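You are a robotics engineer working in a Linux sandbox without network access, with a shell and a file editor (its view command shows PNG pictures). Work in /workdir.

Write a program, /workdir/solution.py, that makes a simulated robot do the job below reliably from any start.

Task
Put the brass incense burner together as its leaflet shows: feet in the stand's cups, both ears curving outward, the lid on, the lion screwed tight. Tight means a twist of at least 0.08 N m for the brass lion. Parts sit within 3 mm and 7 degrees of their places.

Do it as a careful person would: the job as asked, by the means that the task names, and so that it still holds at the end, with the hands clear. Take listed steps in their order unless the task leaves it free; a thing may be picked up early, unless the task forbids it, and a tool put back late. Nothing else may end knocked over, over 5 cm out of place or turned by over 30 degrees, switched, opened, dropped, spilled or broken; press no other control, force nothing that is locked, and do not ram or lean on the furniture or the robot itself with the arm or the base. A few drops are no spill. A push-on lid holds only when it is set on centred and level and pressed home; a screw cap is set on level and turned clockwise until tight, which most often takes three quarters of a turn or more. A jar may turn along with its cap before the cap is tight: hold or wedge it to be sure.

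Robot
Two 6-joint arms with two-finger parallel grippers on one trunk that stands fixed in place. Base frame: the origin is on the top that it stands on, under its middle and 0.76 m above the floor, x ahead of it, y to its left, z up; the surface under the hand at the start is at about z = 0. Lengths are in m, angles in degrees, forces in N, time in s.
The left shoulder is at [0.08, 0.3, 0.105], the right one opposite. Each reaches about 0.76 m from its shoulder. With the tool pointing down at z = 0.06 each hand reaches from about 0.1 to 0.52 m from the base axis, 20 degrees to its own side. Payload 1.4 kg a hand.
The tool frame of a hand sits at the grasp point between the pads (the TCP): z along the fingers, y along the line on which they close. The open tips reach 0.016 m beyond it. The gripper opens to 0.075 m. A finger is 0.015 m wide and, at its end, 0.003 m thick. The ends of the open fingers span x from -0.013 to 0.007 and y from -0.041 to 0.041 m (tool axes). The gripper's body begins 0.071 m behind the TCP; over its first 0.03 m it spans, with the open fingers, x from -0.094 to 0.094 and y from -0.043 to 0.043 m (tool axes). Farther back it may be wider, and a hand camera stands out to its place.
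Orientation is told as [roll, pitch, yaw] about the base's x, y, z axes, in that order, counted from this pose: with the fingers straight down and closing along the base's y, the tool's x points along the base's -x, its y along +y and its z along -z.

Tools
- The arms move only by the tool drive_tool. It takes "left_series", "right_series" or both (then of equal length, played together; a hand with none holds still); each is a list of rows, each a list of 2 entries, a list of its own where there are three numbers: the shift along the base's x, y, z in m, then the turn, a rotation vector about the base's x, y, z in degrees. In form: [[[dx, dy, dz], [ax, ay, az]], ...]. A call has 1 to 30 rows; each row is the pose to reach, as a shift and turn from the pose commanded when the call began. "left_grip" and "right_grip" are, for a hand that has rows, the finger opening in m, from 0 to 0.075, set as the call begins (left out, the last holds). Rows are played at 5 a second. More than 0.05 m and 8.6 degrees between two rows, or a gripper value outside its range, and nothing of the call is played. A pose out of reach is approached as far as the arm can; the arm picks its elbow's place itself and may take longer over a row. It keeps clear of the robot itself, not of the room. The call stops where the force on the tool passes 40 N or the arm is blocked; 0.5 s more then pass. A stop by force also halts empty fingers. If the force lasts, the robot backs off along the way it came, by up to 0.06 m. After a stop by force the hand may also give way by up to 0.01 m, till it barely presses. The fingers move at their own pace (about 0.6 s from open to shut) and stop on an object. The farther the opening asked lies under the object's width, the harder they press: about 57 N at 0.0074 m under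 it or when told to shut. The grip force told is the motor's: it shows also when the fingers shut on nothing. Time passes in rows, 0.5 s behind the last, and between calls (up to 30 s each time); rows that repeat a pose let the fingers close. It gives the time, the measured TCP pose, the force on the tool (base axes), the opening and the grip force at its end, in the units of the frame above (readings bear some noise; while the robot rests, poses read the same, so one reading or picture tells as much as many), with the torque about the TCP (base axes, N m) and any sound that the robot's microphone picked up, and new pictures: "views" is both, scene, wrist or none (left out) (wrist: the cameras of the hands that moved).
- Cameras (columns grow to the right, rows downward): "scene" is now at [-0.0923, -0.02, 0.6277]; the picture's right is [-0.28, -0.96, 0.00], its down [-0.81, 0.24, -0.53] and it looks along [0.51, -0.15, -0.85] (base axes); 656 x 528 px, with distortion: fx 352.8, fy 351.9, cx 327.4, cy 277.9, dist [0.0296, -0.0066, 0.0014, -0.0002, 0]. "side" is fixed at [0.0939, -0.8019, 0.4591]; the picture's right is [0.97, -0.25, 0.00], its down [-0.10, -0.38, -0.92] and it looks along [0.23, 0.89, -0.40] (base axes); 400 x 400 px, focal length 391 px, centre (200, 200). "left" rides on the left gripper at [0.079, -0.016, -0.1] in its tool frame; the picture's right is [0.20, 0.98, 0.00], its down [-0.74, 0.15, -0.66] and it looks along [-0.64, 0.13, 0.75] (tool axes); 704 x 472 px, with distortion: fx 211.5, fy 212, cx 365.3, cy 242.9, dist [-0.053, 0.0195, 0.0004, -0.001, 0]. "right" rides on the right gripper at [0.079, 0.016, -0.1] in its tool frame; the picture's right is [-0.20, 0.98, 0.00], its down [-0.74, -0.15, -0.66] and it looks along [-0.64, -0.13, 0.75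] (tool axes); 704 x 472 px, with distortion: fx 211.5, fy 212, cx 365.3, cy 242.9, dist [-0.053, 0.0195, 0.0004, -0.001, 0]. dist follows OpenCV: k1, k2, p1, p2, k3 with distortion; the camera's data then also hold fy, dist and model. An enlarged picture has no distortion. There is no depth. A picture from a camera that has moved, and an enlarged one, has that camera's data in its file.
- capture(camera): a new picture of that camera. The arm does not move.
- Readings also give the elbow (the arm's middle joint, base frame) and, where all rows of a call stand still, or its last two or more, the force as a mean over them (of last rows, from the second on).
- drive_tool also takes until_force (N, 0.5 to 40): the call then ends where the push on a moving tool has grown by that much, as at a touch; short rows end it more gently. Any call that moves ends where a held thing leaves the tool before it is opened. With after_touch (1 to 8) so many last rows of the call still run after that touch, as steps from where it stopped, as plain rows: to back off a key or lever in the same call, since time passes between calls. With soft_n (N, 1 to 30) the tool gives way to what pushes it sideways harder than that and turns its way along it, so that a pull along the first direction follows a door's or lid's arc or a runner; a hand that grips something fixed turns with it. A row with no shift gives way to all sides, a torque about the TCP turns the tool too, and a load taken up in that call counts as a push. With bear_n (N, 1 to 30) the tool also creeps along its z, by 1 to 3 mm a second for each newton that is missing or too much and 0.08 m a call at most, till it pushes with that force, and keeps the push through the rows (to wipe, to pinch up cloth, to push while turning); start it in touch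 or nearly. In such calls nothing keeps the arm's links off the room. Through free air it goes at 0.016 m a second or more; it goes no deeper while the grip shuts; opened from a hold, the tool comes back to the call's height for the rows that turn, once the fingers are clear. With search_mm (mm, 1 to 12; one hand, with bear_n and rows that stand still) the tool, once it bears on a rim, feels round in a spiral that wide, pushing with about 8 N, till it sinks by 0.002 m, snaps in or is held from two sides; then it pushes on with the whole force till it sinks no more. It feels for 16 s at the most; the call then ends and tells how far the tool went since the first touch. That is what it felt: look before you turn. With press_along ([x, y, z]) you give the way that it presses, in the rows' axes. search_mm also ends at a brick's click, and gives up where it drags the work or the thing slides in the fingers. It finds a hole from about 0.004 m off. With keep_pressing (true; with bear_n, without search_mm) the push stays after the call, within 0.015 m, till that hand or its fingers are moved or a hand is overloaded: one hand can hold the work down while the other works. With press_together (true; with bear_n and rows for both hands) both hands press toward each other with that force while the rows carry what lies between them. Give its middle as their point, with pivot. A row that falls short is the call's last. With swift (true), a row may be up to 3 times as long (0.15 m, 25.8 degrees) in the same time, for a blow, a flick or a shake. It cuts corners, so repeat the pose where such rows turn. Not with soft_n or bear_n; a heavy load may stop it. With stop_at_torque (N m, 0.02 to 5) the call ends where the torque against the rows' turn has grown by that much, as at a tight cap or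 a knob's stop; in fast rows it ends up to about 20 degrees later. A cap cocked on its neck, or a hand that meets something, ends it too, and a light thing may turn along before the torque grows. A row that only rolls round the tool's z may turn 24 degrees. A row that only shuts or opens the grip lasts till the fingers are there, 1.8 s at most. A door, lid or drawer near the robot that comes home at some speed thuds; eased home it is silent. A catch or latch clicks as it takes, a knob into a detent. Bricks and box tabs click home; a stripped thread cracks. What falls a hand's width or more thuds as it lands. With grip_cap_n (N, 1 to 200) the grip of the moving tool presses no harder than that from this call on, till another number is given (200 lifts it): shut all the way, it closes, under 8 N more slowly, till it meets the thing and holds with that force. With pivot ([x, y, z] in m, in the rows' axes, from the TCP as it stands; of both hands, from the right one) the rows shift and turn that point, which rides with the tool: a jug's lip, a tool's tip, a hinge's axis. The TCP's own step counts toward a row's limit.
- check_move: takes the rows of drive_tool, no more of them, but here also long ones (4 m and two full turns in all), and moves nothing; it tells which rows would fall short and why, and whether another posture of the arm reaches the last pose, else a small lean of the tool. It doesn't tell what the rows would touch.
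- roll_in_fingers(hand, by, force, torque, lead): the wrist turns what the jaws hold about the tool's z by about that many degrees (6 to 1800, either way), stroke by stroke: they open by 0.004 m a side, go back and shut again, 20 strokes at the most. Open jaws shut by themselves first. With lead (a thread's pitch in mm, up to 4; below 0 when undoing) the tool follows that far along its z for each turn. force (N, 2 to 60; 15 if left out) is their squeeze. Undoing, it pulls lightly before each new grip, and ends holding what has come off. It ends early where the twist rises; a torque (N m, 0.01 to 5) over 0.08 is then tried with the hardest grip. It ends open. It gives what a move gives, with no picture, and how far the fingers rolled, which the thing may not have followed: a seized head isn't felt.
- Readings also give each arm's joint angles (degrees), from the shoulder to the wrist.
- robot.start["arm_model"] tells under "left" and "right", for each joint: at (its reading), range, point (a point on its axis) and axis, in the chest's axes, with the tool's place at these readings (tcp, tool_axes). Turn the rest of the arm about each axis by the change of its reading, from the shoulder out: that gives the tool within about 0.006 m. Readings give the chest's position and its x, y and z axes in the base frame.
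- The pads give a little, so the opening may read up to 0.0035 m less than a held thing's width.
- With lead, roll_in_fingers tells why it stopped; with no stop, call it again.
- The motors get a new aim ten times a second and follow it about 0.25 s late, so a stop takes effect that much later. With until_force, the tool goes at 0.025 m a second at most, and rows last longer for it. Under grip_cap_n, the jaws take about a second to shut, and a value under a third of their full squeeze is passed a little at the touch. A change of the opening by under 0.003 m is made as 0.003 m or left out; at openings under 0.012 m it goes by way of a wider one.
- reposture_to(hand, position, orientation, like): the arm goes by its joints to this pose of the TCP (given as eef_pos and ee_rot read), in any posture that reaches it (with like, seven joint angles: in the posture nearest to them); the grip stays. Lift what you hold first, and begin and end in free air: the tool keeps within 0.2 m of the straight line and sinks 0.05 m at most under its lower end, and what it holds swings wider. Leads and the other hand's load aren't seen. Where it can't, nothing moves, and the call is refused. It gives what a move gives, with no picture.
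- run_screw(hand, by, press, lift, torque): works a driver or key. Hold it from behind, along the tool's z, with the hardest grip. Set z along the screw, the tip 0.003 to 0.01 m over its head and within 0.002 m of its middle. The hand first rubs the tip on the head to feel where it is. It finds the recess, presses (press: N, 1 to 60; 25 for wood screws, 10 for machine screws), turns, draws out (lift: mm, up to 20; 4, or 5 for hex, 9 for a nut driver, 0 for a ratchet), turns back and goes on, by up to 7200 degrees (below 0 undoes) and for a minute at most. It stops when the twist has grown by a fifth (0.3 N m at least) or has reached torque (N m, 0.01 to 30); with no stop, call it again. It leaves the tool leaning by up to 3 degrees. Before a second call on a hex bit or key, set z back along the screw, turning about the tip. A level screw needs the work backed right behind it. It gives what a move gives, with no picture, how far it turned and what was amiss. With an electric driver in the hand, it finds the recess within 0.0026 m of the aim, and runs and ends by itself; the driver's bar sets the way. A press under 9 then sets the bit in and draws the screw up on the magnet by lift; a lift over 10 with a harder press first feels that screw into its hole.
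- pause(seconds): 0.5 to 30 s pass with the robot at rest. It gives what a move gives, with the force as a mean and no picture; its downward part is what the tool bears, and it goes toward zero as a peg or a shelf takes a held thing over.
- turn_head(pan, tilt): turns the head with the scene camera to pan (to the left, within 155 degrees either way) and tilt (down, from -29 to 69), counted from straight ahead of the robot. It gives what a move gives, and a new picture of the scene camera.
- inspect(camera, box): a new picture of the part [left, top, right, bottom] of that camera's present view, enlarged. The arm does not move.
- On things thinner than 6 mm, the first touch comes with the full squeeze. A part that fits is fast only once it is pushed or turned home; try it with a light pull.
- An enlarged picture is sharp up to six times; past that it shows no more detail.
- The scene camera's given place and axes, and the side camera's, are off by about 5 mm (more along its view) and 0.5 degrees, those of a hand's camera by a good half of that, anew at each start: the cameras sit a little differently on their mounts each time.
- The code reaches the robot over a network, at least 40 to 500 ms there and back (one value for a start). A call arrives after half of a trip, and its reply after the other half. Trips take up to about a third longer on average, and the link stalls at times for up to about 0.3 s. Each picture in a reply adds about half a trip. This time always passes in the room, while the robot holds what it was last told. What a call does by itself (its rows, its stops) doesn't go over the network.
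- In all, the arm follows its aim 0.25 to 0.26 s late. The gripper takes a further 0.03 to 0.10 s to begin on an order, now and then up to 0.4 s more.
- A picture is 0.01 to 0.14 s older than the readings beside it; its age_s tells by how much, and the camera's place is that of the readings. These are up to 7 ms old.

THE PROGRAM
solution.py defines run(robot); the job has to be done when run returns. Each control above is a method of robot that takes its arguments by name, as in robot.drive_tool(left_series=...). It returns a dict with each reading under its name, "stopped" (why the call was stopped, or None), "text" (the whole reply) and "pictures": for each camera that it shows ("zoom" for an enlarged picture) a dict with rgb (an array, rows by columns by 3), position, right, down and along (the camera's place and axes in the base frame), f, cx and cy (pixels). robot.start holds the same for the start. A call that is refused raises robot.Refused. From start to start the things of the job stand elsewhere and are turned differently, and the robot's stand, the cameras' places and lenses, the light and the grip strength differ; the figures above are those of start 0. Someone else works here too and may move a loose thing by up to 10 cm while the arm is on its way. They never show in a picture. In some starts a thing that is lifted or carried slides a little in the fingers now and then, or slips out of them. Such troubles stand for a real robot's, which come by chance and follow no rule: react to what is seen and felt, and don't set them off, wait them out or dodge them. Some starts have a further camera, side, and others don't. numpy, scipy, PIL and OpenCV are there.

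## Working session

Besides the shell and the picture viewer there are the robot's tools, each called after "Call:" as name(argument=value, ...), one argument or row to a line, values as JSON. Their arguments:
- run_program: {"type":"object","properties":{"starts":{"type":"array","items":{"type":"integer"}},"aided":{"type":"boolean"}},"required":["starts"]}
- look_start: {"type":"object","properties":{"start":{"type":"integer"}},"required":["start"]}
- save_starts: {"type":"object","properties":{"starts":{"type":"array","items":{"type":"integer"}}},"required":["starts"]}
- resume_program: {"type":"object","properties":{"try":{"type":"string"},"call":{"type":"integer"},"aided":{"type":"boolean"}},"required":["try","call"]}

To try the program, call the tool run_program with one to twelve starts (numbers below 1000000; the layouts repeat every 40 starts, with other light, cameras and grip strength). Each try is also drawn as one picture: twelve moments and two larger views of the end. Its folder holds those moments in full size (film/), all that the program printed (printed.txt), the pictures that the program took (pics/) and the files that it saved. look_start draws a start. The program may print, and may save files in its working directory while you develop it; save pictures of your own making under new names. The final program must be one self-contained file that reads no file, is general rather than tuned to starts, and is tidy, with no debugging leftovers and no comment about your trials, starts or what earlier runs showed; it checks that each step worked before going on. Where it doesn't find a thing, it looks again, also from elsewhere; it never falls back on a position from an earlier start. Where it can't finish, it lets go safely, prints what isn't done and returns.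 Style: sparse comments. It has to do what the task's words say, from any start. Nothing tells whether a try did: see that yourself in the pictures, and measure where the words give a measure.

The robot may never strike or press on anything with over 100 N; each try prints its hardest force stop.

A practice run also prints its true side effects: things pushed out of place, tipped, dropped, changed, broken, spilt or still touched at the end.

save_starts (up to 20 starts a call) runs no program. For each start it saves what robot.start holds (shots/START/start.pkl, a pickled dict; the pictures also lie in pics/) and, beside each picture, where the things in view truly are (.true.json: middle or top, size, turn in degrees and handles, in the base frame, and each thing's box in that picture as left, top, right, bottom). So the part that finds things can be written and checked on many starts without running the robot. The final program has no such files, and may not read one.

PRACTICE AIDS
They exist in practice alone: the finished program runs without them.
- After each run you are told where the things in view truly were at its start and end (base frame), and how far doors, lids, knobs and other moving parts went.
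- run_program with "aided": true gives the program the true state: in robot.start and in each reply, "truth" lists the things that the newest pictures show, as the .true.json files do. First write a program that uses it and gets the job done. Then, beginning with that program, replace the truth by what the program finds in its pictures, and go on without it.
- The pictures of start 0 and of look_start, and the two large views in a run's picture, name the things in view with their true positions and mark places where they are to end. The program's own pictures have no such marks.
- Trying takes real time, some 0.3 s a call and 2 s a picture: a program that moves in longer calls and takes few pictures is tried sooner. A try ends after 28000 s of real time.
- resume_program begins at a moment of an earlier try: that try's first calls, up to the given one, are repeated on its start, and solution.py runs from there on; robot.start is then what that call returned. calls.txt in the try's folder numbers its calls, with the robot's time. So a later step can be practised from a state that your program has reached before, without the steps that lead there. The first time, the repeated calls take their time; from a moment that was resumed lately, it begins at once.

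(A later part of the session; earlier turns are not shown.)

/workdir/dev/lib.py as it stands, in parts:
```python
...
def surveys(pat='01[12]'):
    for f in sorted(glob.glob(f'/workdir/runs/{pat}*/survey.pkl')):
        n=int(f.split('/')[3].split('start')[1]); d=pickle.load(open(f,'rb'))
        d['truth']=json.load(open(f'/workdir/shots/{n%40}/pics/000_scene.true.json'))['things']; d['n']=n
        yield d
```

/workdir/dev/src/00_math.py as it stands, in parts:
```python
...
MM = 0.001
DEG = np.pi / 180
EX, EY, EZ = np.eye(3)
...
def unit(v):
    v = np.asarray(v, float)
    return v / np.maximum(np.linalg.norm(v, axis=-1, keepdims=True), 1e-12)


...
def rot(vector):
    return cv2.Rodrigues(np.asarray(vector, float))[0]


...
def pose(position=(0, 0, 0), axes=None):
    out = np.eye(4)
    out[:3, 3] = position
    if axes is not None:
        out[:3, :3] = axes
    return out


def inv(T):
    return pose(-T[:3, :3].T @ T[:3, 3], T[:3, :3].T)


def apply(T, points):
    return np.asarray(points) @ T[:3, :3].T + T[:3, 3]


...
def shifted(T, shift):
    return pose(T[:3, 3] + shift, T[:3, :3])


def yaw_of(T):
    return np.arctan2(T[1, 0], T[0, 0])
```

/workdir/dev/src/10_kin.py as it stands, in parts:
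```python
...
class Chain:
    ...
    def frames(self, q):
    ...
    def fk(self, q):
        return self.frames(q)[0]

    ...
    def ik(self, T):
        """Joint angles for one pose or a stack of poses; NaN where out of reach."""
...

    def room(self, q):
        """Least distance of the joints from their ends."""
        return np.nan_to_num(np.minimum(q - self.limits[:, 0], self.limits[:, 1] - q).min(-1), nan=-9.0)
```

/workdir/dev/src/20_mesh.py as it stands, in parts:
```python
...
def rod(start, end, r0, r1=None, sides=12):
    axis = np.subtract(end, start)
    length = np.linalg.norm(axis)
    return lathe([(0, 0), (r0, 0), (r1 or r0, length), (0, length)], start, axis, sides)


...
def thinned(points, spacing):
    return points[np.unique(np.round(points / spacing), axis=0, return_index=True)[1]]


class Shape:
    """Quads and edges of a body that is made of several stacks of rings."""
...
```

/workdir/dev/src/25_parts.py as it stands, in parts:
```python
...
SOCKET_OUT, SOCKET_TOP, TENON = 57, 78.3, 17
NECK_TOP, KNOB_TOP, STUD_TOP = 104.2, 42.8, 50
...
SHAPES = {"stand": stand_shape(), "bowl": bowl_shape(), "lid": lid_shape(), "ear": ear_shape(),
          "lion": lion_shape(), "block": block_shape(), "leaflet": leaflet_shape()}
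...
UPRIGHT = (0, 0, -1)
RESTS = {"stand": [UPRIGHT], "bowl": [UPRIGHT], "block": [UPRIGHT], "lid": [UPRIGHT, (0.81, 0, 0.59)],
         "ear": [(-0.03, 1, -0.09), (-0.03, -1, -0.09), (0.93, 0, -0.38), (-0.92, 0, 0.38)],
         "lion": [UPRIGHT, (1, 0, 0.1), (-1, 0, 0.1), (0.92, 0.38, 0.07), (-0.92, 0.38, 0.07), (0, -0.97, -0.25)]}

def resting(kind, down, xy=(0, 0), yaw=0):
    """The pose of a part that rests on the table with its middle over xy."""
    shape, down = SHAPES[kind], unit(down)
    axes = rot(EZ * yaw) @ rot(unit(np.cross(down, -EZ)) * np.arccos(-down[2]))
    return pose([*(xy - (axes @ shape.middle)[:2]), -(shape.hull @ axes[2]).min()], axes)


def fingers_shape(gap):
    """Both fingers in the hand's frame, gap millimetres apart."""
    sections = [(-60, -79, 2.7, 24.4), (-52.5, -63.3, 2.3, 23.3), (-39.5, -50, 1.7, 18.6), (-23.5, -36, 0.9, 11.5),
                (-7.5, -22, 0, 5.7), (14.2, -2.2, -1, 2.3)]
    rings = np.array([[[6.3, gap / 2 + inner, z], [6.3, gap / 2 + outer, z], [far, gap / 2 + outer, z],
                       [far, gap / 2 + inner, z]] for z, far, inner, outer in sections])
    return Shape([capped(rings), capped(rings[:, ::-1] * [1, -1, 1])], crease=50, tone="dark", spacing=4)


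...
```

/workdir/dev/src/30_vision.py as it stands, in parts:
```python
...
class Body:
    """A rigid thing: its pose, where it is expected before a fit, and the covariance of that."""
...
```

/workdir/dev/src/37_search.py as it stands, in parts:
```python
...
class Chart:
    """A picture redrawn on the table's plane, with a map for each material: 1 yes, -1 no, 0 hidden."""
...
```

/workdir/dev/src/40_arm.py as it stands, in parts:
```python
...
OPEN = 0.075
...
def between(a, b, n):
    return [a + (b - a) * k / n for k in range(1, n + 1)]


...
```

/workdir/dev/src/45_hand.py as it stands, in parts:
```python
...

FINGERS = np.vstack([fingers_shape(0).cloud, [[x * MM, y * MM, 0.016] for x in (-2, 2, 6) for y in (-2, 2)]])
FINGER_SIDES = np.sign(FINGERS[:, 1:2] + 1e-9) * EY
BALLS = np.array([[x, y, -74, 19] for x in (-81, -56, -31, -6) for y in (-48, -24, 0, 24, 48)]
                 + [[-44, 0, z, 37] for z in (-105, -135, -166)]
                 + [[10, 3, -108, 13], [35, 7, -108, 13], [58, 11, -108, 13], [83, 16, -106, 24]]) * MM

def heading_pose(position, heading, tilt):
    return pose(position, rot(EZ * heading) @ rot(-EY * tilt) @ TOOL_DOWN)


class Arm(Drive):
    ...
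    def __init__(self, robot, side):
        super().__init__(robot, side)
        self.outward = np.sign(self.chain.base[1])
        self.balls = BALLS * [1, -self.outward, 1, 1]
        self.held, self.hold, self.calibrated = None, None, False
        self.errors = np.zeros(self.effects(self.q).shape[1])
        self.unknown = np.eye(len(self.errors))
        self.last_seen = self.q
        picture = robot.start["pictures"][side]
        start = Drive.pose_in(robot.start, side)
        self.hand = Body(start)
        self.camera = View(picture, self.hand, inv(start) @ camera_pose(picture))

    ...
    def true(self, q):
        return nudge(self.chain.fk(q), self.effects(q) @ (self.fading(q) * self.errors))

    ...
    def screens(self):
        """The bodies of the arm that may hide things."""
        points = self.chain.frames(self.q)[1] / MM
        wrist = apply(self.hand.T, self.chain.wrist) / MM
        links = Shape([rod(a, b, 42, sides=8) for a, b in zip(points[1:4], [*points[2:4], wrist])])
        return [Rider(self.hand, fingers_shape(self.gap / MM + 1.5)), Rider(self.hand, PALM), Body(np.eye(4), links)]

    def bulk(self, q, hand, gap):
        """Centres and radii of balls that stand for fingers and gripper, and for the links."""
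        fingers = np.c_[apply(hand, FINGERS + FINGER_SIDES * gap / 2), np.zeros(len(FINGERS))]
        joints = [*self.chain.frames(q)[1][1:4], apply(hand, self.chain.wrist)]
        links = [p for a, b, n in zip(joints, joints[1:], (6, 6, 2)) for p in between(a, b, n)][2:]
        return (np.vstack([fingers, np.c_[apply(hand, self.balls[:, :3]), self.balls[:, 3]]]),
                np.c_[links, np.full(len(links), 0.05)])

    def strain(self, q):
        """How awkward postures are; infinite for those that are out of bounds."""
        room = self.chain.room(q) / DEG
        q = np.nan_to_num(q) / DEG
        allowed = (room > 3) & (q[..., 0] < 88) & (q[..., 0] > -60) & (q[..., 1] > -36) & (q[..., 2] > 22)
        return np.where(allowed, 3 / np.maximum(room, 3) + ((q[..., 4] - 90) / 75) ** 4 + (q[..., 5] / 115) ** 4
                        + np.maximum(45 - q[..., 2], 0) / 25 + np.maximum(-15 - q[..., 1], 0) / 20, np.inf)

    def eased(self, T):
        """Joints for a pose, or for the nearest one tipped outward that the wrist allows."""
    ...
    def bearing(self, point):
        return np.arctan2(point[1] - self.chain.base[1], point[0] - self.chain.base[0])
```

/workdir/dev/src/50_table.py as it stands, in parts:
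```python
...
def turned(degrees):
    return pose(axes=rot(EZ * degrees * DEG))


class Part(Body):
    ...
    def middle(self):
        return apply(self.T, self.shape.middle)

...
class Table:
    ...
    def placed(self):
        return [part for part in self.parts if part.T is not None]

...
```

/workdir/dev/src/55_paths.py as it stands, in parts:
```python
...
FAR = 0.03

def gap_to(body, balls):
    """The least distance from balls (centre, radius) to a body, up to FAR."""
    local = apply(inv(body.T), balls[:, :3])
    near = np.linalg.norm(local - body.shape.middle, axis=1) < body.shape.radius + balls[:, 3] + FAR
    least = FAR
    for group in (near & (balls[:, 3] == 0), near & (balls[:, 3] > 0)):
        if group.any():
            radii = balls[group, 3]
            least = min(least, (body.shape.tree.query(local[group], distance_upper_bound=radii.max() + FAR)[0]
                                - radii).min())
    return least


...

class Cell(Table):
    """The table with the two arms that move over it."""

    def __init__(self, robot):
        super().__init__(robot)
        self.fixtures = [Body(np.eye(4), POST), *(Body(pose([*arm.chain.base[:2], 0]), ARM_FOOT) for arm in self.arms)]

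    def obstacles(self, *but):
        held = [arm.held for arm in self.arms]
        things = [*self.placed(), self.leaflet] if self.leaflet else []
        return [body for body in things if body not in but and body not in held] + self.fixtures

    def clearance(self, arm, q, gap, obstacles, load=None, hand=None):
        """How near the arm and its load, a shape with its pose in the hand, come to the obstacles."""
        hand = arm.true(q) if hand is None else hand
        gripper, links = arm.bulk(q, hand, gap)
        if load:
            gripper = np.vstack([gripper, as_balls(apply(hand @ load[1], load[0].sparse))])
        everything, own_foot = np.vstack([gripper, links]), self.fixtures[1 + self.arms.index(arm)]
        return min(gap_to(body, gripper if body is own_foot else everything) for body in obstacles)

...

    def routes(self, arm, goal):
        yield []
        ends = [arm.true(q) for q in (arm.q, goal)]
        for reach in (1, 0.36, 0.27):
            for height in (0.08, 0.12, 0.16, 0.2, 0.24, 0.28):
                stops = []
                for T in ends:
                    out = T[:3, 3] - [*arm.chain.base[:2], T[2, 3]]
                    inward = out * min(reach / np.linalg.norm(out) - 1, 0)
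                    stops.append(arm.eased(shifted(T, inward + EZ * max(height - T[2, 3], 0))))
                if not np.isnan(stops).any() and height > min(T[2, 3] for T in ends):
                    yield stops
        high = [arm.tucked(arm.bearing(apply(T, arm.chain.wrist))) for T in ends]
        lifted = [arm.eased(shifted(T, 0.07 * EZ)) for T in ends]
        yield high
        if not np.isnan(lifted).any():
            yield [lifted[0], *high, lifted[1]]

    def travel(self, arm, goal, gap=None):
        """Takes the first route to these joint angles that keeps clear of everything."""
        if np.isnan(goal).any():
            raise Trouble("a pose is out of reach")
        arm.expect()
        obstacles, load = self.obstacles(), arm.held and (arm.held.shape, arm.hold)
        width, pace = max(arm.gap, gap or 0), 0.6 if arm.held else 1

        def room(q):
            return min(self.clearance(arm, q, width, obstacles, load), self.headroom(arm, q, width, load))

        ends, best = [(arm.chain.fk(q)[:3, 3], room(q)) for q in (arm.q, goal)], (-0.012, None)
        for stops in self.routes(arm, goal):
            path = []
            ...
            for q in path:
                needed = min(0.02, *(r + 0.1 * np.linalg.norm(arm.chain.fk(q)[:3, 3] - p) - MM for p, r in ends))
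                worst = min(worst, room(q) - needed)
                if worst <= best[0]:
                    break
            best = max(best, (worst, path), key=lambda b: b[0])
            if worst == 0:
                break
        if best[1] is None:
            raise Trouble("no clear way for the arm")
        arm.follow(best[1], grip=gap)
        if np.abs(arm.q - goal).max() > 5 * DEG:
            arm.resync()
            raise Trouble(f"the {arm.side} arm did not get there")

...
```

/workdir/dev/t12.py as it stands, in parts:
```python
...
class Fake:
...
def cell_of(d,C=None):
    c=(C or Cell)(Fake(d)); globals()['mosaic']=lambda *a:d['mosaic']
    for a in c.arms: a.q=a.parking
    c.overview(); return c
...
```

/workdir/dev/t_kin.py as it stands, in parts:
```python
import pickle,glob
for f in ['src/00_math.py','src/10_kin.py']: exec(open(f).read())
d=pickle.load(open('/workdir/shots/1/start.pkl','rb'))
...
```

```bash
cd /workdir/dev; python - <<'E'
import re
def sub(f,a,b):
    s=open(f).read(); assert s.count(a)==1,(f,a,s.count(a)); open(f,'w').write(s.replace(a,b))
# kinematics: vectorised skeleton
sub('src/10_kin.py','''    def room(self, q):''','''    def skeleton(self, q):
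        """Shoulder, elbow, the forearm's end and the wrist, for one posture or a stack of them."""
        yaw, lift, elbow, pitch = np.moveaxis((q - self.level) * self.sign, -1, 0)[:4]
        links = [np.full_like(yaw, complex(*self.shoulder[[2, 0]]), complex), self.upper * np.exp(1j * lift),
                 self.fore * np.exp(1j * (lift + elbow)), 1j * self.neck * np.exp(1j * (lift + elbow + pitch))]
        p, yaw = np.cumsum(np.stack(links, -1), -1), yaw[..., None]
        return np.stack([self.base[0] + p.imag * np.cos(yaw), self.base[1] + p.imag * np.sin(yaw), p.real], -1)

    def room(self, q):''')
sub('src/00_math.py','''    return np.asarray(points) @ T[:3, :3].T + T[:3, 3]
''','''    if T.ndim == 2:
        return np.asarray(points) @ T[:3, :3].T + T[:3, 3]
    return points @ np.swapaxes(T[..., :3, :3], -1, -2) + T[..., None, :3, 3]
''')
sub('src/00_math.py','''    return pose(T[:3, 3] + shift, T[:3, :3])
''','''    T = T.copy()
    T[..., :3, 3] += shift
    return T
''')
s=open('src/25_parts.py').read()
a=s.index('def fingers_shape'); b=s.index('    rings = np.array([[[6.3')
s=s[:a]+'''# Sections of a finger: z, the x of its sloping edge, and the y of its inner and outer face.
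FINGER = np.array([(-60, -79, 2.7, 24.4), (-52.5, -63.3, 2.3, 23.3), (-39.5, -50, 1.7, 18.6), (-23.5, -36, 0.9, 11.5),
                   (-7.5, -22, 0, 5.7), (14.2, -2.2, -1, 2.3)])


def finger_section(z):
    return [np.interp(z, FINGER[:, 0], column) for column in FINGER.T[1:]]


def fingers_shape(gap):
    """Both fingers in the hand's frame, gap millimetres apart."""
'''+s[b:].replace('in sections]','in FINGER]')
s=s.replace('''"lion": [UPRIGHT, (1, 0, 0.1), (-1, 0, 0.1), (0.92, 0.38, 0.07), (-0.92, 0.38, 0.07), (0, -0.97, -0.25)]}''','''"lion": [UPRIGHT, (-0.95, 0.3, 0.11), (0.95, 0.3, 0.11), (1, -0.1, 0.1), (-1, -0.1, 0.1), (0, -0.97, -0.25)]}''')
open('src/25_parts.py','w').write(s)
s=open('src/45_hand.py').read()
a=s.index('FINGERS = np.vstack'); b=s.index('def heading_pose')
s=s[:a]+'''def gripper_balls():
    """Balls that fill the shut gripper of the right arm: centre, radius, and the side to which they open."""
    balls, z = [], 14.5
    while z > -60:
        far, inner, outer = finger_section(z)
        r = (outer - inner) / 2
        step = max(1.4 * r, 3)
        balls += [(x, side * (inner + r), z, r, side) for side in (-1, 1)
                  for x in np.linspace(far + r, 6.3 - r, int((6.3 - far - 2 * r) / step) + 2)]
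        z -= step
    balls += [(x, y, -74, 19, 0) for x in (-81, -56, -31, -6) for y in (-48, -24, 0, 24, 48)]
    balls += [(-44, 0, z, 37, 0) for z in (-105, -135, -166)]
    balls += [(10, 3, -108, 13, 0), (35, 7, -108, 13, 0), (58, 11, -108, 13, 0), (83, 16, -106, 24, 0)]
    return np.array(balls) * [MM, MM, MM, MM, 1]


# Balls along the links, each as a blend of the skeleton's points.
LINK_BALLS = np.array([np.maximum(1 - np.abs(np.arange(4) - s), 0) for s in (*np.linspace(0.8, 2, 7), 2.5, 3)])


'''+s[b:]
s=s.replace('''        self.balls = BALLS * [1, -self.outward, 1, 1]
''','''        self.balls = gripper_balls() * [1, -self.outward, 1, 1, -self.outward]
        self.radii = np.r_[self.balls[:, 3], np.full(len(LINK_BALLS), 0.05)]
''')
a=s.index('    def bulk('); b=s.index('    def strain(')
s=s[:a]+'''    def bulk(self, q, hand, gap):
        """The centres of the balls that stand for gripper and links, for one posture or a stack of them."""
        local = self.balls[:, :3] + self.balls[:, 4:] * EY * np.asarray(gap)[..., None, None] / 2
        return np.concatenate([apply(hand, local), LINK_BALLS @ self.chain.skeleton(q)], -2)

'''+s[b:]
s=s.replace('''        points = self.chain.frames(self.q)[1] / MM
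        wrist = apply(self.hand.T, self.chain.wrist) / MM
        links = Shape([rod(a, b, 42, sides=8) for a, b in zip(points[1:4], [*points[2:4], wrist])])
''','''        points = self.chain.skeleton(self.q) / MM
        links = Shape([rod(a, b, 42, sides=8) for a, b in zip(points, points[1:])])
''')
open('src/45_hand.py','w').write(s)

s=open('src/55_paths.py').read()
a=s.index('def gap_to'); b=s.index('class Cell')
s=s[:a]+'''class Room:
    """The surfaces that an arm has to keep off."""

    def __init__(self, bodies):
        cloud = np.vstack([apply(body.T, body.shape.cloud) for body in bodies])
        self.fine, self.coarse = (cKDTree(points, balanced_tree=False) for points in (cloud, thinned(cloud, 0.007)))

    def gap(self, centres, radii, far=FAR):
        """The least distance of sets of balls from the surfaces, up to far."""
        least = np.full(centres.shape[:-2], far)
        for tree, group in ((self.fine, radii < 0.005), (self.coarse, radii >= 0.005)):
            if group.any():
                found = tree.query(centres[..., group, :], distance_upper_bound=radii[group].max() + far)[0]
                least = np.minimum(least, (found - radii[group]).min(-1))
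        return least


'''+s[b:]
a=s.index('    def clearance'); b=s.index('    def routes')
s=s[:a]+'''    def clearance(self, arm, path, gap, room):
        """How near the arm and its load come to the table or anything on it, at each posture of a path."""
        hands, radii = np.array([arm.true(q) for q in path]), arm.radii
        centres = arm.bulk(np.array(path), hands, gap)
        if arm.held:
            load = apply(hands @ arm.hold, arm.held.shape.sparse)
            centres, radii = np.concatenate([centres, load], 1), np.r_[radii, np.zeros(load.shape[1])]
        return np.minimum(room.gap(centres, radii), (centres[..., 2] - radii).min(1))

'''+s[b:]
a=s.index('        obstacles, load = self.obstacles()'); b=s.index("        if best[1] is None:")
s=s[:a]+'''        room, width, pace = Room(self.obstacles()), max(arm.gap, gap or 0), 0.6 if arm.held else 1
        ends = np.array([arm.chain.fk(q)[:3, 3] for q in (arm.q, goal)])
        at_ends, best = self.clearance(arm, [arm.q, goal], width, room), (-0.012, None)
        for stops in self.routes(arm, goal):
            path = []
            for a, b in zip([arm.q, *stops], [*stops, goal]):
                length = np.linalg.norm(arm.chain.fk(a)[:3, 3] - arm.chain.fk(b)[:3, 3])
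                path += between(a, b, int(max(length / 0.025, np.abs(a - b).max() / (5 * DEG)) / pace) + 1)
            away = np.linalg.norm(np.array([arm.chain.fk(q)[:3, 3] for q in path])[:, None] - ends, axis=2)
            needed = np.minimum((at_ends + 0.1 * away - MM).min(1), 0.02)
            worst = (self.clearance(arm, path, width, room) - needed).min()
            best = max(best, (worst, path), key=lambda b: b[0])
            if worst >= 0:
                break
'''+s[b:]
open('src/55_paths.py','w').write(s)
E
cat > src/60_plan.py <<'E'


# ---------------------------------------------------------------- choosing grips

Move = collections.namedtuple("Move", "cost arm hand width target direct")
APPROACH, HOVER = 0.06, 0.04


def pinches(kind):
    """Where a part can be pinched: spot, closing axis, width, how far up the pads the spot goes, and a cost."""
    if kind == "ear":
        return [((18, 0, 58), EY, 30, 7, 0), ((1.1, 0, 25), (0.992, 0, -0.13), 11, 10, 0.5)]
    height, width, depth = {"bowl": (98.5, 58, 7), "lid": (38, 21.6, 8.5), "lion": (8, 24, 10)}[kind]
    return [((0, 0, height), rot(EZ * turn * DEG) @ EX, width, depth, 0) for turn in range(0, 180, 10)]


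class Grips:
    """The poses, in a part's frame, at which the fingers shut on it at a pinch and nowhere else."""

    def __init__(self, kind):
        cloud, found = thinned(SHAPES[kind].cloud, SHAPES[kind].radius / 18), []
        for spot, axis, width, depth, cost in pinches(kind):
            for y, tilt in itertools.product((unit(axis), -unit(axis)), range(-180, 180, 8)):
                z = rot(y * tilt * DEG) @ unit(y * y[2] - EZ)
                if z[2] > {"bowl": -0.6, "lid": -0.4}.get(kind, 0.5):
                    continue
                axes = np.c_[np.cross(y, z), y, z]
                hand = pose((spot - axes @ [1, 0, depth]) * MM, axes)
                x, side, deep = apply(inv(hand), cloud).T / MM
                far, inner, _ = finger_section(deep)
                jut = np.where((deep < 16) & (x < 6.3) & (x > far), np.abs(side) - inner - width / 2, 0).max()
                if jut < 1.3 and deep.min() > -50:
                    found.append((hand, width * MM, cost))
        self.hands, self.widths, self.costs = map(np.array, zip(*found))


grips_of = functools.cache(Grips)


def opening(width):
    return np.minimum(width + 0.02, OPEN)


def backed(hand, distance):
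    """The hand drawn back and up from a grip."""
    return shifted(hand, distance * unit(0.5 * EZ - hand[..., :3, 2]))


class Stage:
    """Poses of a part, and what it costs each arm to take it up or set it down there with each grip."""

    def __init__(self, arms, part, poses, bodies, costs=0):
        self.arms, self.part, self.grips, self.bodies = arms, part, grips_of(part.kind), bodies
        self.poses, self.checked = np.array(poses), set()
        self.costs = np.full((len(arms), len(poses), len(self.grips.hands)), np.inf)
        k, n = np.nonzero(self.poses[:, 2, :3] @ self.grips.hands[:, :3, 2].T < 0.2)
        hands = self.poses[k] @ self.grips.hands[n]
        for a, arm in enumerate(arms):
            usual = arm.eased(heading_pose([*self.poses[0, :2, 3], 0.1], arm.bearing(self.poses[0, :3, 3]), 20 * DEG))
            to_readings = np.eye(4) if np.isnan(usual).any() else arm.chain.fk(usual) @ inv(arm.true(usual))
            self.costs[a, k, n] = np.max([arm.strain(arm.chain.ik(to_readings @ T)) for T in (
                hands, backed(hands, APPROACH), shifted(hands, HOVER * EZ))], 0)
        self.costs += np.reshape(costs, (-1, 1))

    @functools.cached_property
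    def room(self):
        return Room(self.bodies)

    def check(self, k):
        """Adds the cost of coming near things at one of the poses."""
        self.checked.add(k)
        itself = Room([Body(self.poses[k], self.part.shape)])
        for a, arm in enumerate(self.arms):
            n = np.flatnonzero(np.isfinite(self.costs[a, k]))
            hands, widths = self.poses[k] @ self.grips.hands[n], self.grips.widths[n]
            spare = np.full(len(n), 0.015)
            for back, up in ((0, 0), (0.015, 0), (0.035, 0), (APPROACH, 0), (0, HOVER)):
                live = spare > 0.002
                T = shifted(backed(hands[live], back), up * EZ)
                centres = arm.bulk(np.nan_to_num(arm.chain.ik(T)), T, opening(widths[live]))
                gaps = [spare[live], self.room.gap(centres, arm.radii, 0.015) - 0.1 * (back + up),
                        (centres[..., 2] - arm.radii + 0.01 * (arm.radii < 0.003) * (centres[..., 2] > 0.003)).min(1)]
                if not up:
                    gaps.append(4 * itself.gap(centres, arm.radii, 0.004))
                spare[live] = np.min(gaps, 0)
            self.costs[a, k, n] += np.where(spare > 0.002, (np.maximum(0.012 - spare, 0) / 0.005) ** 2, np.inf)


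def cheapest(stages):
    """The first of the cheapest moves that take a part through these stages, or None."""
    grips = stages[0].grips
    while True:
        ahead, choices = np.zeros(len(stages[-1].poses)), []
        for here, there in reversed(list(zip(stages, stages[1:]))):
            arrive = there.costs + ahead[:, None]
            total = np.moveaxis(here.costs + arrive.min(1)[:, None] + grips.costs, 1, 0).reshape(len(here.poses), -1)
            ahead = total.min(1)
            choices.insert(0, (total.argmin(1), arrive.argmin(1)))
        visits, holds = [int(ahead.argmin())], []
        if np.isinf(ahead[visits[0]]):
            return None
        for hold, onward in choices:
            holds.append(divmod(hold[visits[-1]], len(grips.hands)))
            visits.append(int(onward[holds[-1]]))
        unchecked = [(stage, k) for stage, k in zip(stages, visits) if k not in stage.checked]
        if not unchecked:
            a, n = holds[0]
            return Move(ahead[visits[0]], stages[0].arms[a], grips.hands[n], grips.widths[n],
                        stages[1].poses[visits[1]], len(stages) == 2)
        Stage.check(*unchecked[0])
E
sed -i '1i import collections' src/00_math.py; cat t12.py; cat lib.py | head -40
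```

```text
from lib import *
for f in sorted(glob.glob('/workdir/dev/src/[4-9]*.py')): exec(compile(open(f).read(),f,'exec'))
class Fake:
    def __init__(s,d): s.d=d; s.start=pickle.load(open(f"/workdir/shots/{d['n']%40}/start.pkl",'rb'))
    def reposture_to(s,**k): return s.start
    def capture(s,**k): return dict(pictures=dict(scene=s.d['full']))
def cell_of(d,C=None):
    c=(C or Cell)(Fake(d)); globals()['mosaic']=lambda *a:d['mosaic']
    for a in c.arms: a.q=a.parking
    c.overview(); return c
if __name__=='__main__':
  for d in surveys():
    t0=time.time(); c=cell_of(d)
    print(d['n'],[p.kind for p in c.parts if not p.sure],*[-p.T[2,:3] for p in c.parts[4:] if p.sure],'%.0fs'%(time.time()-t0))
import sys,glob,json,pickle,time
sys.path.insert(0,'/workdir/dev')
from util import *
for f in sorted(glob.glob('/workdir/dev/src/[0-3]*.py')): exec(compile(open(f).read(),f,'exec'))
np.set_printoptions(precision=2,suppress=True,linewidth=180)
U=np.r_[[MM]*3,[DEG]*3]
def load(run,n):
    f=glob.glob(f'/workdir/runs/{run}*/pics/{n:03d}_*.png')[0]
    p=json.load(open(f[:-4]+'.json')); p['rgb']=np.array(Image.open(f).convert('RGB')); return p
def draw(view,bodies,blockers=(),k=1,col=(0,255,255),count=500,crop=None,flip=False):
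    im=cv2.resize(view.rgb,None,fx=k,fy=k,interpolation=cv2.INTER_CUBIC) if k!=1 else view.rgb.copy()
    allp=[]
    for b in bodies:
        P,a,o,_=view.contour(b,list(bodies)+list(blockers),count)
        uv=(view.project(P)+0.5)*k-0.5; allp.append(uv)
        for (u,v),oo in zip(uv,o): im[int(round(v)),int(round(u))]=col if oo else (255,0,255); im[int(round(v)),min(int(round(u))+1,im.shape[1]-1)]=col if oo else (255,0,255)
    if crop is not None and sum(map(len,allp)):
        uv=np.vstack(allp); lo=np.maximum(uv.min(0)-crop,0).astype(int); hi=(uv.max(0)+crop).astype(int)
        im=im[lo[1]:hi[1],lo[0]:hi[0]]
    return im[::-1,::-1] if flip else im
def rectify(view,T,x,y,ppm=6,grid=5):
    xs=np.arange(x[0]*ppm,x[1]*ppm)/ppm; ys=np.arange(y[1]*ppm,y[0]*ppm,-1)/ppm
    X,Y=np.meshgrid(xs,ys); uv=view.project(apply(T,np.dstack([X,Y,0*X])*MM))
    im=cv2.remap(view.rgb,uv.astype(np.float32),None,cv2.INTER_CUBIC)
    im=np.clip(im.astype(float)*1.3,0,255).astype(np.uint8)
    for a in range(int(np.ceil(x[0]/grid))*grid,x[1],grid):
        for b in range(int(np.ceil(y[0]/grid))*grid,y[1],grid):
            cv2.circle(im,(int((a-x[0])*ppm),int((y[1]-b)*ppm)),1 if (a%10 or b%10) else 2,(0,255,255) if a and b else (255,0,0),-1)
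        if a%10==0: cv2.putText(im,str(a),(int((a-x[0])*ppm)-8,im.shape[0]-4),0,0.4,(255,255,255),1)
    for b in range(int(np.ceil(y[0]/10))*10,y[1],10): cv2.putText(im,str(b),(2,int((y[1]-b)*ppm)+4),0,0.4,(255,255,255),1)
    return im
def surveys(pat='01[12]'):
    for f in sorted(glob.glob(f'/workdir/runs/{pat}*/survey.pkl')):
        n=int(f.split('/')[3].split('start')[1]); d=pickle.load(open(f,'rb'))
        d['truth']=json.load(open(f'/workdir/shots/{n%40}/pics/000_scene.true.json'))['things']; d['n']=n
        yield d
```

```bash
cd /workdir/dev; cat > src/65_steps.py <<'E'


# ---------------------------------------------------------------- planning the assembly

SEATS = {"bowl": [pose([0, 0, 26.5 * MM]) @ turned(yaw) for yaw in (0, 120, 240)],
         "ear": [turned(yaw) @ pose([SOCKET_OUT * MM, 0, SOCKET_TOP * MM]) for yaw in (0, 180)],
         "lid": [pose([0, 0, (NECK_TOP - 6.8) * MM]) @ turned(yaw) for yaw in range(0, 360, 30)],
         "lion": [pose([0, 0, KNOB_TOP * MM]) @ turned(yaw) for yaw in range(0, 360, 10)]}


class Planner(Cell):
    """Works out how each part gets to its seat, by way of the table where one grip will not do."""

    def carrier_of(self, part):
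        return {"bowl": self.stand, "lion": self.lid}.get(part.kind, self.bowl)

    def free_seats(self, part):
        taken = [p.seat for p in self.parts if p.kind == part.kind and p.carrier and p is not part]
        return [seat for seat in SEATS[part.kind] if not any(seat is other for other in taken)]

    def spots(self, part, count=14):
        """Bare places on the table with room round them, well spread."""
        places = self.chart.places[::5, ::5].reshape(-1, 2)
        own = np.linalg.norm(self.chart.places - part.middle[:2], axis=2) < part.shape.radius + 0.01
        bare = cv2.blur((self.chart.bare | own).astype(np.float32), (41, 41))[::5, ::5].ravel() > 0.85
        others = np.vstack([apply(body.T, body.shape.sparse)[:, :2] for body in self.obstacles(part)])
        on_table = np.vstack([others, *(p.middle[:2] for p in self.placed())])
        walls = ConvexHull(on_table).equations
        space = np.minimum(cKDTree(others).query(places)[0] - part.shape.radius,
                           np.linalg.norm(places - self.stand.T[:2, 3], axis=1) - 0.13)
        space[~bare | ((places @ walls[:, :2].T + walls[:, 2]).max(1) > -0.03) | (places[:, 0] < 0.13)] = 0
        chosen = []
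        while len(chosen) < count and space.max() > 0.015:
            chosen.append((places[space.argmax()], space.max()))
            space[np.linalg.norm(places - chosen[-1][0], axis=1) < 0.05] = 0
        return chosen

    def plan(self, part, goals, now, later):
        """The next move toward one of the goals. now and later are the things in the way at the first and last move."""
        start, end = Stage(self.arms, part, [part.T], now), Stage(self.arms, part, goals, later)
        best = cheapest([start, end])
        if best and best.cost < 5:
            return best
        rests = RESTS[part.kind][:4 if part.kind == "ear" else 1 if part.kind != "lion" else 3]
        stops = [(resting(part.kind, down, xy, yaw * DEG), 4 + max(0.05 - space, 0) / 0.02)
                 for xy, space in self.spots(part) for down in rests for yaw in range(0, 360, 20)]
        if stops:
            table = Stage(self.arms, part, [T for T, _ in stops], [*now, *later], [cost / 2 for _, cost in stops])
            for stages in ([start, table, end], [start, table, table, end]):
                move = cheapest(stages)
                if move and (not best or move.cost < best.cost):
                    best = move
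                if best:
                    break
        return best
E
cat > t21.py <<'E'
from t12 import *
import t12
def describe(m,P):
    if m is None: return 'NONE'
    o=[]
    for T in (P,m.target):
        H=T@m.hand; q=m.arm.chain.ik(H)/DEG
        o.append('tilt %4.0f j456 %4.0f %4.0f %4.0f'%(np.sign(-H[2,0]+1e-9)*np.arccos(np.clip(-H[2,2],-1,1))/DEG,*q[3:]))
    return '%.1f %s w%.0f %s | %s -> %s'%(m.cost,m.arm.side[0],m.width/MM,'direct' if m.direct else 'via %s d%s'%(m.target[:2,3],-m.target[2,:3]),*o)
def cells():
    if not os.path.exists('/tmp/cells.pkl'):
        out={}
        for d in surveys():
            c=cell_of(d); out[d['n']]=([p.T for p in c.parts],c.leaflet.T,c.chart.__dict__)
        pickle.dump(out,open('/tmp/cells.pkl','wb'))
    out=pickle.load(open('/tmp/cells.pkl','rb'))
    for n,(Ts,L,ch) in out.items():
        c=Planner(Fake(dict(n=n)))
        for p,T in zip(c.parts,Ts): p.T=T; p.sure=True
        c.leaflet=Body(L,SHAPES['leaflet']); c.chart=Chart.__new__(Chart); c.chart.__dict__.update(ch)
        for a in c.arms: a.q=a.parking
        yield n,c
import os
if __name__=='__main__':
  for k in ('bowl','lid','ear','lion'):
    t0=time.time(); g=grips_of(k); print(k,len(g.hands),[(w,(g.widths==w).sum()) for w in set(g.widths)],'%.1fs'%(time.time()-t0))
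  for n,c in cells():
    if len(sys.argv)>1 and str(n) not in sys.argv[1:]: continue
    print('== start',n,'stand',c.stand.T[:2,3])
    for part in (c.bowl,*c.ears,c.lid,c.lion):
        t0=time.time(); car=c.carrier_of(part); seats=c.free_seats(part); goals=[car.T@s for s in seats]
        for rep in range(3):
            ob=c.obstacles(part); m=c.plan(part,goals,ob,ob)
            print('  ',part.kind,'d',-part.T[2,:3],describe(m,part.T),'%.1fs'%(time.time()-t0))
            if not m or m.direct: break
            part.T=m.target
        k=0 if not m else int(np.argmin([np.abs(g-m.target).sum() for g in goals]))
        part.carrier,part.seat,part.T=car,seats[k],goals[k]
E
python t21.py 2>&1 | tail -90
```

```text
bowl 504 [(np.float64(0.058), np.int64(504))] 0.3s
lid 576 [(np.float64(0.0216), np.int64(576))] 0.2s
ear 74 [(np.float64(0.03), np.int64(60)), (np.float64(0.011), np.int64(14))] 0.0s
lion 388 [(np.float64(0.024), np.int64(388))] 0.4s
== start 0 stand [ 0.24 -0.03]
   bowl d [-0. -0. -1.] 0.9 l w58 direct | tilt   44 j456   35   92    2 -> tilt   44 j456   25   84   -6 3.2s
   ear d [-0.06 -0.99 -0.09] NONE 0.8s
   ear d [ 0.04 -0.01 -1.  ] 0.9 r w30 direct | tilt   34 j456   31   91    3 -> tilt   36 j456   48   75  -21 0.3s
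   lid d [ 0.  0. -1.] 0.8 l w22 direct | tilt   44 j456    7   81   -9 -> tilt   44 j456   34   93    3 2.8s
   lion d [-0.96  0.28  0.09] NONE 2.0s
== start 1 stand [0.33 0.04]
   bowl d [-0. -0. -1.] 0.8 r w58 direct | tilt   44 j456   18   90   -0 -> tilt   44 j456   25   97    8 1.2s
   ear d [-0.04 -1.   -0.09] NONE 8.6s
   ear d [ 0.04 -0.01 -1.  ] NONE 6.4s
   lid d [ 0.  0. -1.] 0.8 r w22 direct | tilt   52 j456   -9   99    7 -> tilt   52 j456   21   99    7 3.0s
   lion d [-0.93  0.36  0.05] NONE 1.8s
== start 10 stand [0.33 0.04]
   bowl d [-0.  0. -1.] 0.8 l w58 direct | tilt   44 j456   25  103   13 -> tilt   44 j456   26   80  -11 2.3s
   ear d [ 0.03 -0.01 -1.  ] 6.6 r w30 via [ 0.19 -0.18] d[ 0.93 -0.   -0.38] | tilt   58 j456    9   51  -29 -> tilt   -8 j456   59   90    2 2.4s
   ear d [ 0.93 -0.   -0.38] 1.5 l w30 direct | tilt  -16 j456   62   74   98 -> tilt   52 j456   20   89   -1 2.5s
   ear d [ 0.04 -0.01 -1.  ] NONE 4.9s
   lid d [ 0. -0. -1.] 1.6 l w22 direct | tilt   52 j456   38  141   74 -> tilt   52 j456   26   67  -19 2.5s
   lion d [-0.95  0.27  0.12] NONE 1.3s
== start 13 stand [0.34 0.04]
   bowl d [-0.  0. -1.] 0.8 l w58 direct | tilt   44 j456   29   96    6 -> tilt   44 j456   26   79  -12 2.1s
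   ear d [ 0.04 -0.01 -1.  ] 6.5 r w30 via [ 0.16 -0.15] d[ 0.93 -0.   -0.38] | tilt   66 j456  -10   49  -22 -> tilt    0 j456   51   90   11 3.0s
   ear d [ 0.93 -0.   -0.38] 1.4 l w30 direct | tilt  -24 j456   52   66   96 -> tilt   44 j456   34   88   -2 3.3s
   ear d [-0.04 -0.99 -0.09] NONE 6.6s
   lid d [ 0.  0. -1.] 1.1 l w22 direct | tilt   28 j456   42   66  -56 -> tilt   28 j456   57   94    7 2.6s
   lion d [-0.95  0.29  0.12] NONE 2.0s
== start 18 stand [ 0.34 -0.03]
   bowl d [-0. -0. -1.] 0.8 r w58 direct | tilt   44 j456   22   73  -19 -> tilt   44 j456   25   98    9 2.5s
   ear d [-0.92 -0.    0.39] NONE 0.7s
   ear d [ 0.03 -0.   -1.  ] NONE 11.5s
   lid d [ 0.  0. -1.] 1.0 l w22 direct | tilt   36 j456   27  115   39 -> tilt   36 j456   46   94    5 2.8s
   lion d [-0.95  0.3   0.12] NONE 1.6s
== start 20 stand [ 0.33 -0.03]
   bowl d [ 0. -0. -1.] 0.8 l w58 direct | tilt   52 j456   22   98    6 -> tilt   52 j456   13   75  -12 2.1s
   ear d [-0.03 -1.   -0.08] NONE 8.3s
   ear d [-0.06 -0.99 -0.08] NONE 0.6s
   lid d [ 0. -0. -1.] 0.9 r w22 direct | tilt   44 j456   27  122   40 -> tilt   44 j456   34   99    9 3.4s
   lion d [-0.95  0.28  0.12] NONE 1.6s
== start 22 stand [ 0.34 -0.04]
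   bowl d [-0.  0. -1.] 0.8 l w58 direct | tilt   52 j456   18   87   -2 -> tilt   52 j456   13   75  -12 1.2s
   ear d [-0.93 -0.01  0.38] NONE 0.6s
   ear d [ 0.04 -0.   -1.  ] NONE 6.0s
   lid d [ 0. -0. -1.] 0.9 l w22 direct | tilt   44 j456   19  122   41 -> tilt   44 j456   35   78  -13 1.9s
   lion d [-0.95  0.28  0.12] NONE 1.7s
== start 23 stand [0.22 0.07]
   bowl d [-0. -0. -1.] 0.8 r w58 direct | tilt   44 j456   20  103   14 -> tilt   44 j456   26   78  -12 2.0s
   ear d [ 0.03 -0.01 -1.  ] 0.9 r w30 direct | tilt   50 j456   11   87   -2 -> tilt   52 j456   37  127   37 0.1s
   ear d [ 0.04 -0.01 -1.  ] NONE 0.4s
   lid d [ 0.  0. -1.] 0.9 r w22 direct | tilt   44 j456   24  112   25 -> tilt   44 j456   33   96    6 1.3s
   lion d [-0.   -0.01 -1.  ] 4.6 l w24 direct | tilt  -36 j456   62  125  -69 -> tilt  -36 j456   67   56  109 0.4s
== start 28 stand [0.3  0.08]
   bowl d [-0. -0. -1.] 0.9 l w58 direct | tilt   36 j456   36  101   16 -> tilt   36 j456   40  103   19 1.3s
   ear d [-0.03 -1.   -0.08] NONE 0.4s
   ear d [-0.05 -1.   -0.09] NONE 0.4s
   lid d [-0. -0. -1.] 1.7 l w22 direct | tilt   28 j456   55   63  -77 -> tilt   28 j456   56   89   -2 1.4s
   lion d [-0.95  0.29  0.11] NONE 1.3s
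== start 4 stand [ 0.33 -0.04]
   bowl d [-0.  0. -1.] 0.9 r w58 direct | tilt   36 j456   37   70  -31 -> tilt   36 j456   42  109   29 1.6s
   ear d [-0.03 -1.   -0.09] NONE 7.6s
   ear d [ 0.04 -0.01 -1.  ] NONE 6.8s
   lid d [ 0. -0. -1.] 1.1 l w22 direct | tilt   44 j456   21   56  -43 -> tilt   44 j456   33   95    5 1.7s
   lion d [-0.96  0.28  0.07] NONE 1.4s
== start 8 stand [ 0.17 -0.1 ]
   bowl d [-0. -0. -1.] 1.2 r w58 direct | tilt   20 j456   52   85  -13 -> tilt   20 j456   63   79  -32 1.1s
   ear d [ 0.03 -0.01 -1.  ] 1.0 r w30 direct | tilt   26 j456   48   79  -23 -> tilt   28 j456   58   98   14 0.2s
   ear d [-0.04 -1.   -0.09] NONE 4.4s
   lid d [ 0. -0. -1.] 0.9 l w22 direct | tilt   36 j456   21   72  -27 -> tilt   36 j456   46   96    9 0.8s
   lion d [-0.    0.01 -1.  ] 3.9 l w24 direct | tilt  -36 j456   53   54  101 -> tilt  -36 j456   62   57  115 0.3s
```

```bash
cd /workdir/dev; python - <<'E'
s=open('src/60_plan.py').read()
s=s.replace('''        return [((18, 0, 58), EY, 30, 7, 0), ((1.1, 0, 25), (0.992, 0, -0.13), 11, 10, 0.5)]''','''        flats = ((0, 9, 0), (1.1, 25, 7.4), (5.1, 40, 23.5), (13.2, 52.5, 42))
        return [((18, 0, 58), EY, 30, 7, 0)] + [((x, 0, z), rot(EY * lean * DEG) @ EX, 11, 10, 0.5) for x, z, lean in flats]''')
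open('src/60_plan.py','w').write(s)
E
cat > t22.py <<'E'
from t21 import *
g=grips_of('ear')
for H,w in zip(g.hands,g.widths):
    if w<.02 and H[0,1]>0 and H[1,2]>0: print('spot',apply(H,np.array([1,0,10])*MM)/MM,'z',H[:3,2],'x',H[:3,0])
for n,c in cells():
    print('== start',n,'stand',c.stand.T[:2,3])
    for k,seat in enumerate(SEATS['bowl']):
        B=c.stand.T@seat; ob=[c.stand,Body(B,SHAPES['bowl']),c.leaflet,*c.fixtures]; o=[]
        for s in SEATS['ear']:
            st=Stage(c.arms,c.ears[0],[B@s],ob); pre=np.isfinite(st.costs[:,0]); st.check(0); ok=np.isfinite(st.costs[:,0])
            up=g.hands[:,1,2]
            o.append(' | '.join('%d/%d (%.1f)'%(ok[:,m].sum(),pre[:,m].sum(),st.costs[:,0][:,m].min()) for m in (g.widths>.02,(g.widths<.02)&(up>.6),(g.widths<.02)&(up<-.6))))
        print('   yaw %4.0f'%(yaw_of(B)/DEG),*o,sep='    ##  ')
    for p in (*c.ears,c.lion):
        st=Stage(c.arms,p,[p.T],c.obstacles(p)); pre=np.isfinite(st.costs[:,0]); st.check(0); ok=np.isfinite(st.costs[:,0])
        print('   pick',p.kind,-p.T[2,:3],ok.sum(1),pre.sum(1),st.costs.min())
E
python t22.py 2>&1 | tail -120
```

```text
spot [0. 0. 9.] z [ 0.    0.69 -0.72] x [-0.    0.72  0.69]
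spot [0. 0. 9.] z [ 0.    0.79 -0.62] x [-0.    0.62  0.79]
spot [0. 0. 9.] z [ 0.    0.87 -0.5 ] x [-0.    0.5   0.87]
spot [0. 0. 9.] z [ 0.    0.93 -0.37] x [-0.    0.37  0.93]
spot [0. 0. 9.] z [ 0.    0.97 -0.24] x [-0.    0.24  0.97]
spot [0. 0. 9.] z [ 0.    0.99 -0.1 ] x [-0.    0.1   0.99]
spot [0. 0. 9.] z [0.   1.   0.03] x [ 0.   -0.03  1.  ]
spot [0. 0. 9.] z [0.   0.98 0.17] x [ 0.   -0.17  0.98]
spot [0. 0. 9.] z [0.   0.95 0.31] x [ 0.   -0.31  0.95]
spot [0. 0. 9.] z [0.   0.9  0.44] x [ 0.   -0.44  0.9 ]
spot [ 1.1  0.  25. ] z [-0.06  0.87 -0.5 ] x [0.11 0.5  0.86]
spot [ 1.1  0.  25. ] z [-0.05  0.93 -0.37] x [0.12 0.37 0.92]
spot [ 1.1  0.  25. ] z [-0.03  0.97 -0.24] x [0.12 0.24 0.96]
spot [ 1.1  0.  25. ] z [-0.01  0.99 -0.1 ] x [0.13 0.1  0.99]
spot [ 1.1  0.  25. ] z [0.   1.   0.03] x [ 0.13 -0.03  0.99]
spot [ 5.1  0.  40. ] z [-0.15  0.93 -0.34] x [0.37 0.37 0.85]
== start 0 stand [ 0.24 -0.03]
   yaw   22    ##  6/10 (0.5) | 2/7 (1.6) | 0/1 (inf)    ##  2/2 (0.7) | 0/0 (inf) | 5/10 (1.6)
   yaw  142    ##  5/5 (0.5) | 3/7 (1.4) | 0/0 (inf)    ##  5/10 (0.4) | 0/0 (inf) | 0/3 (inf)
   yaw  -98    ##  12/16 (0.5) | 0/0 (inf) | 0/0 (inf)    ##  16/20 (0.4) | 0/0 (inf) | 0/0 (inf)
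   pick ear [-0.06 -0.99 -0.09] [ 5 10] [12 15] 0.419852498249562
   pick ear [ 0.04 -0.01 -1.  ] [0 4] [ 4 10] 0.42687513169588276
   pick lion [-0.96  0.28  0.09] [0 0] [56 89] inf
== start 1 stand [0.33 0.04]
   yaw   73    ##  5/9 (0.4) | 0/0 (inf) | 0/0 (inf)    ##  19/23 (0.5) | 0/8 (inf) | 0/0 (inf)
   yaw -167    ##  4/6 (0.6) | 0/1 (inf) | 1/2 (3.7)    ##  10/17 (0.5) | 0/3 (inf) | 0/1 (inf)
   yaw  -47    ##  6/10 (0.4) | 0/1 (inf) | 0/0 (inf)    ##  4/4 (0.5) | 0/0 (inf) | 0/1 (inf)
   pick ear [-0.04 -1.   -0.09] [14 10] [14 10] 0.4389244405391124
   pick ear [ 0.04 -0.01 -1.  ] [0 2] [ 1 14] 1.4422484915473563
   pick lion [-0.93  0.36  0.05] [0 0] [17  6] inf
== start 10 stand [0.33 0.04]
   yaw   75    ##  5/9 (0.4) | 0/0 (inf) | 0/1 (inf)    ##  17/21 (0.5) | 0/10 (inf) | 0/0 (inf)
   yaw -165    ##  4/6 (0.6) | 0/1 (inf) | 1/1 (3.3)    ##  9/17 (0.5) | 1/4 (3.0) | 0/1 (inf)
   yaw  -45    ##  6/10 (0.4) | 0/1 (inf) | 0/0 (inf)    ##  4/4 (0.5) | 0/0 (inf) | 0/1 (inf)
   pick ear [ 0.03 -0.01 -1.  ] [0 7] [ 1 10] 0.46799762690026836
   pick ear [ 0.04 -0.01 -1.  ] [0 8] [ 0 17] 0.43812760831371467
   pick lion [-0.95  0.27  0.12] [0 0] [26 11] inf
== start 13 stand [0.34 0.04]
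   yaw   75    ##  4/9 (0.4) | 0/0 (inf) | 0/3 (inf)    ##  18/21 (0.5) | 1/10 (2.2) | 0/0 (inf)
   yaw -165    ##  5/7 (0.6) | 0/1 (inf) | 1/1 (3.3)    ##  10/17 (0.5) | 1/4 (3.0) | 0/1 (inf)
   yaw  -45    ##  6/10 (0.4) | 0/1 (inf) | 0/0 (inf)    ##  5/5 (0.5) | 0/0 (inf) | 0/1 (inf)
   pick ear [ 0.04 -0.01 -1.  ] [0 4] [ 1 11] 0.45352271659260673
   pick ear [-0.04 -0.99 -0.09] [16 12] [19 14] 0.44034299912465213
   pick lion [-0.95  0.29  0.12] [0 0] [24 14] inf
== start 18 stand [ 0.34 -0.03]
   yaw   75    ##  7/14 (0.4) | 0/0 (inf) | 3/9 (1.7)    ##  13/16 (0.6) | 3/10 (2.3) | 0/0 (inf)
   yaw -165    ##  7/7 (0.5) | 0/1 (inf) | 5/10 (1.6)    ##  12/19 (0.4) | 2/7 (1.9) | 0/1 (inf)
   yaw  -45    ##  5/9 (0.4) | 0/1 (inf) | 0/0 (inf)    ##  6/6 (0.5) | 0/0 (inf) | 0/1 (inf)
   pick ear [-0.92 -0.    0.39] [0 0] [7 1] inf
   pick ear [ 0.03 -0.   -1.  ] [0 3] [ 1 14] 0.5036211312093885
   pick lion [-0.95  0.3   0.12] [0 0] [29  5] inf
== start 20 stand [ 0.33 -0.03]
   yaw   76    ##  8/14 (0.4) | 0/0 (inf) | 2/8 (1.7)    ##  13/17 (0.5) | 1/10 (2.3) | 0/0 (inf)
   yaw -164    ##  7/7 (0.5) | 0/1 (inf) | 5/10 (1.6)    ##  12/19 (0.4) | 2/7 (1.7) | 0/1 (inf)
   yaw  -44    ##  5/9 (0.4) | 0/0 (inf) | 0/0 (inf)    ##  6/6 (0.5) | 0/0 (inf) | 0/0 (inf)
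   pick ear [-0.03 -1.   -0.08] [13 10] [13 13] 0.41072430029446255
   pick ear [-0.06 -0.99 -0.08] [5 8] [10 24] 0.45707992628406485
   pick lion [-0.95  0.28  0.12] [0 0] [14  9] inf
== start 22 stand [ 0.34 -0.04]
   yaw   75    ##  9/17 (0.4) | 0/0 (inf) | 3/9 (1.7)    ##  11/15 (0.6) | 3/10 (1.7) | 0/0 (inf)
   yaw -165    ##  7/7 (0.6) | 0/1 (inf) | 5/10 (1.5)    ##  12/19 (0.4) | 0/5 (inf) | 0/1 (inf)
   yaw  -45    ##  5/9 (0.4) | 0/0 (inf) | 0/0 (inf)    ##  6/6 (0.4) | 0/0 (inf) | 0/0 (inf)
   pick ear [-0.93 -0.01  0.38] [0 0] [6 9] inf
   pick ear [ 0.04 -0.   -1.  ] [0 6] [3 9] 0.4037477070359451
   pick lion [-0.95  0.28  0.12] [0 0] [23  4] inf
== start 23 stand [0.22 0.07]
   yaw   20    ##  4/8 (0.5) | 0/1 (inf) | 0/0 (inf)    ##  0/0 (inf) | 0/0 (inf) | 0/1 (inf)
   yaw  140    ##  5/9 (1.4) | 0/0 (inf) | 0/0 (inf)    ##  6/6 (0.5) | 0/1 (inf) | 0/0 (inf)
   yaw -100    ##  11/15 (0.5) | 0/0 (inf) | 0/0 (inf)    ##  6/10 (0.4) | 0/0 (inf) | 0/0 (inf)
   pick ear [ 0.03 -0.01 -1.  ] [0 1] [1 8] 0.8180838592080666
   pick ear [ 0.04 -0.01 -1.  ] [0 2] [10  8] 0.41793192027944503
   pick lion [-0.   -0.01 -1.  ] [11  4] [120  52] 0.765340917921675
== start 28 stand [0.3  0.08]
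   yaw   75    ##  4/9 (0.4) | 0/0 (inf) | 0/0 (inf)    ##  17/22 (0.4) | 0/3 (inf) | 0/0 (inf)
   yaw -165    ##  0/3 (inf) | 0/0 (inf) | 0/1 (inf)    ##  10/17 (0.5) | 0/1 (inf) | 0/1 (inf)
   yaw  -45    ##  6/9 (0.4) | 0/1 (inf) | 0/0 (inf)    ##  3/3 (0.8) | 0/0 (inf) | 0/1 (inf)
   pick ear [-0.03 -1.   -0.08] [9 2] [24 23] 0.4299605265866665
   pick ear [-0.05 -1.   -0.09] [5 7] [14 22] 0.4530360619481358
   pick lion [-0.95  0.29  0.11] [0 0] [13 43] inf
== start 4 stand [ 0.33 -0.04]
   yaw   75    ##  7/15 (0.4) | 0/0 (inf) | 3/9 (1.7)    ##  12/16 (0.6) | 3/10 (1.8) | 0/0 (inf)
   yaw -165    ##  7/7 (0.5) | 0/1 (inf) | 5/10 (1.6)    ##  11/19 (0.4) | 1/6 (2.8) | 0/1 (inf)
   yaw  -45    ##  4/9 (0.4) | 0/0 (inf) | 0/0 (inf)    ##  6/6 (0.5) | 0/0 (inf) | 0/0 (inf)
   pick ear [-0.03 -1.   -0.09] [ 9 14] [13 16] 0.41469506736826767
   pick ear [ 0.04 -0.01 -1.  ] [0 3] [ 2 13] 0.4273802853101324
   pick lion [-0.96  0.28  0.07] [0 0] [35 89] inf
== start 8 stand [ 0.17 -0.1 ]
   yaw   44    ##  5/5 (0.5) | 0/0 (inf) | 0/0 (inf)    ##  4/7 (0.7) | 0/0 (inf) | 0/0 (inf)
   yaw  164    ##  0/0 (inf) | 0/1 (inf) | 0/0 (inf)    ##  1/3 (0.9) | 0/0 (inf) | 0/1 (inf)
   yaw  -76    ##  5/10 (0.4) | 0/0 (inf) | 0/0 (inf)    ##  12/12 (0.5) | 0/0 (inf) | 0/0 (inf)
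   pick ear [ 0.03 -0.01 -1.  ] [0 5] [ 1 18] 0.43874317783814304
   pick ear [-0.04 -1.   -0.09] [10 10] [16 10] 0.41233409605054683
   pick lion [-0.    0.01 -1.  ] [1 1] [42 57] 4.160354649017198
```

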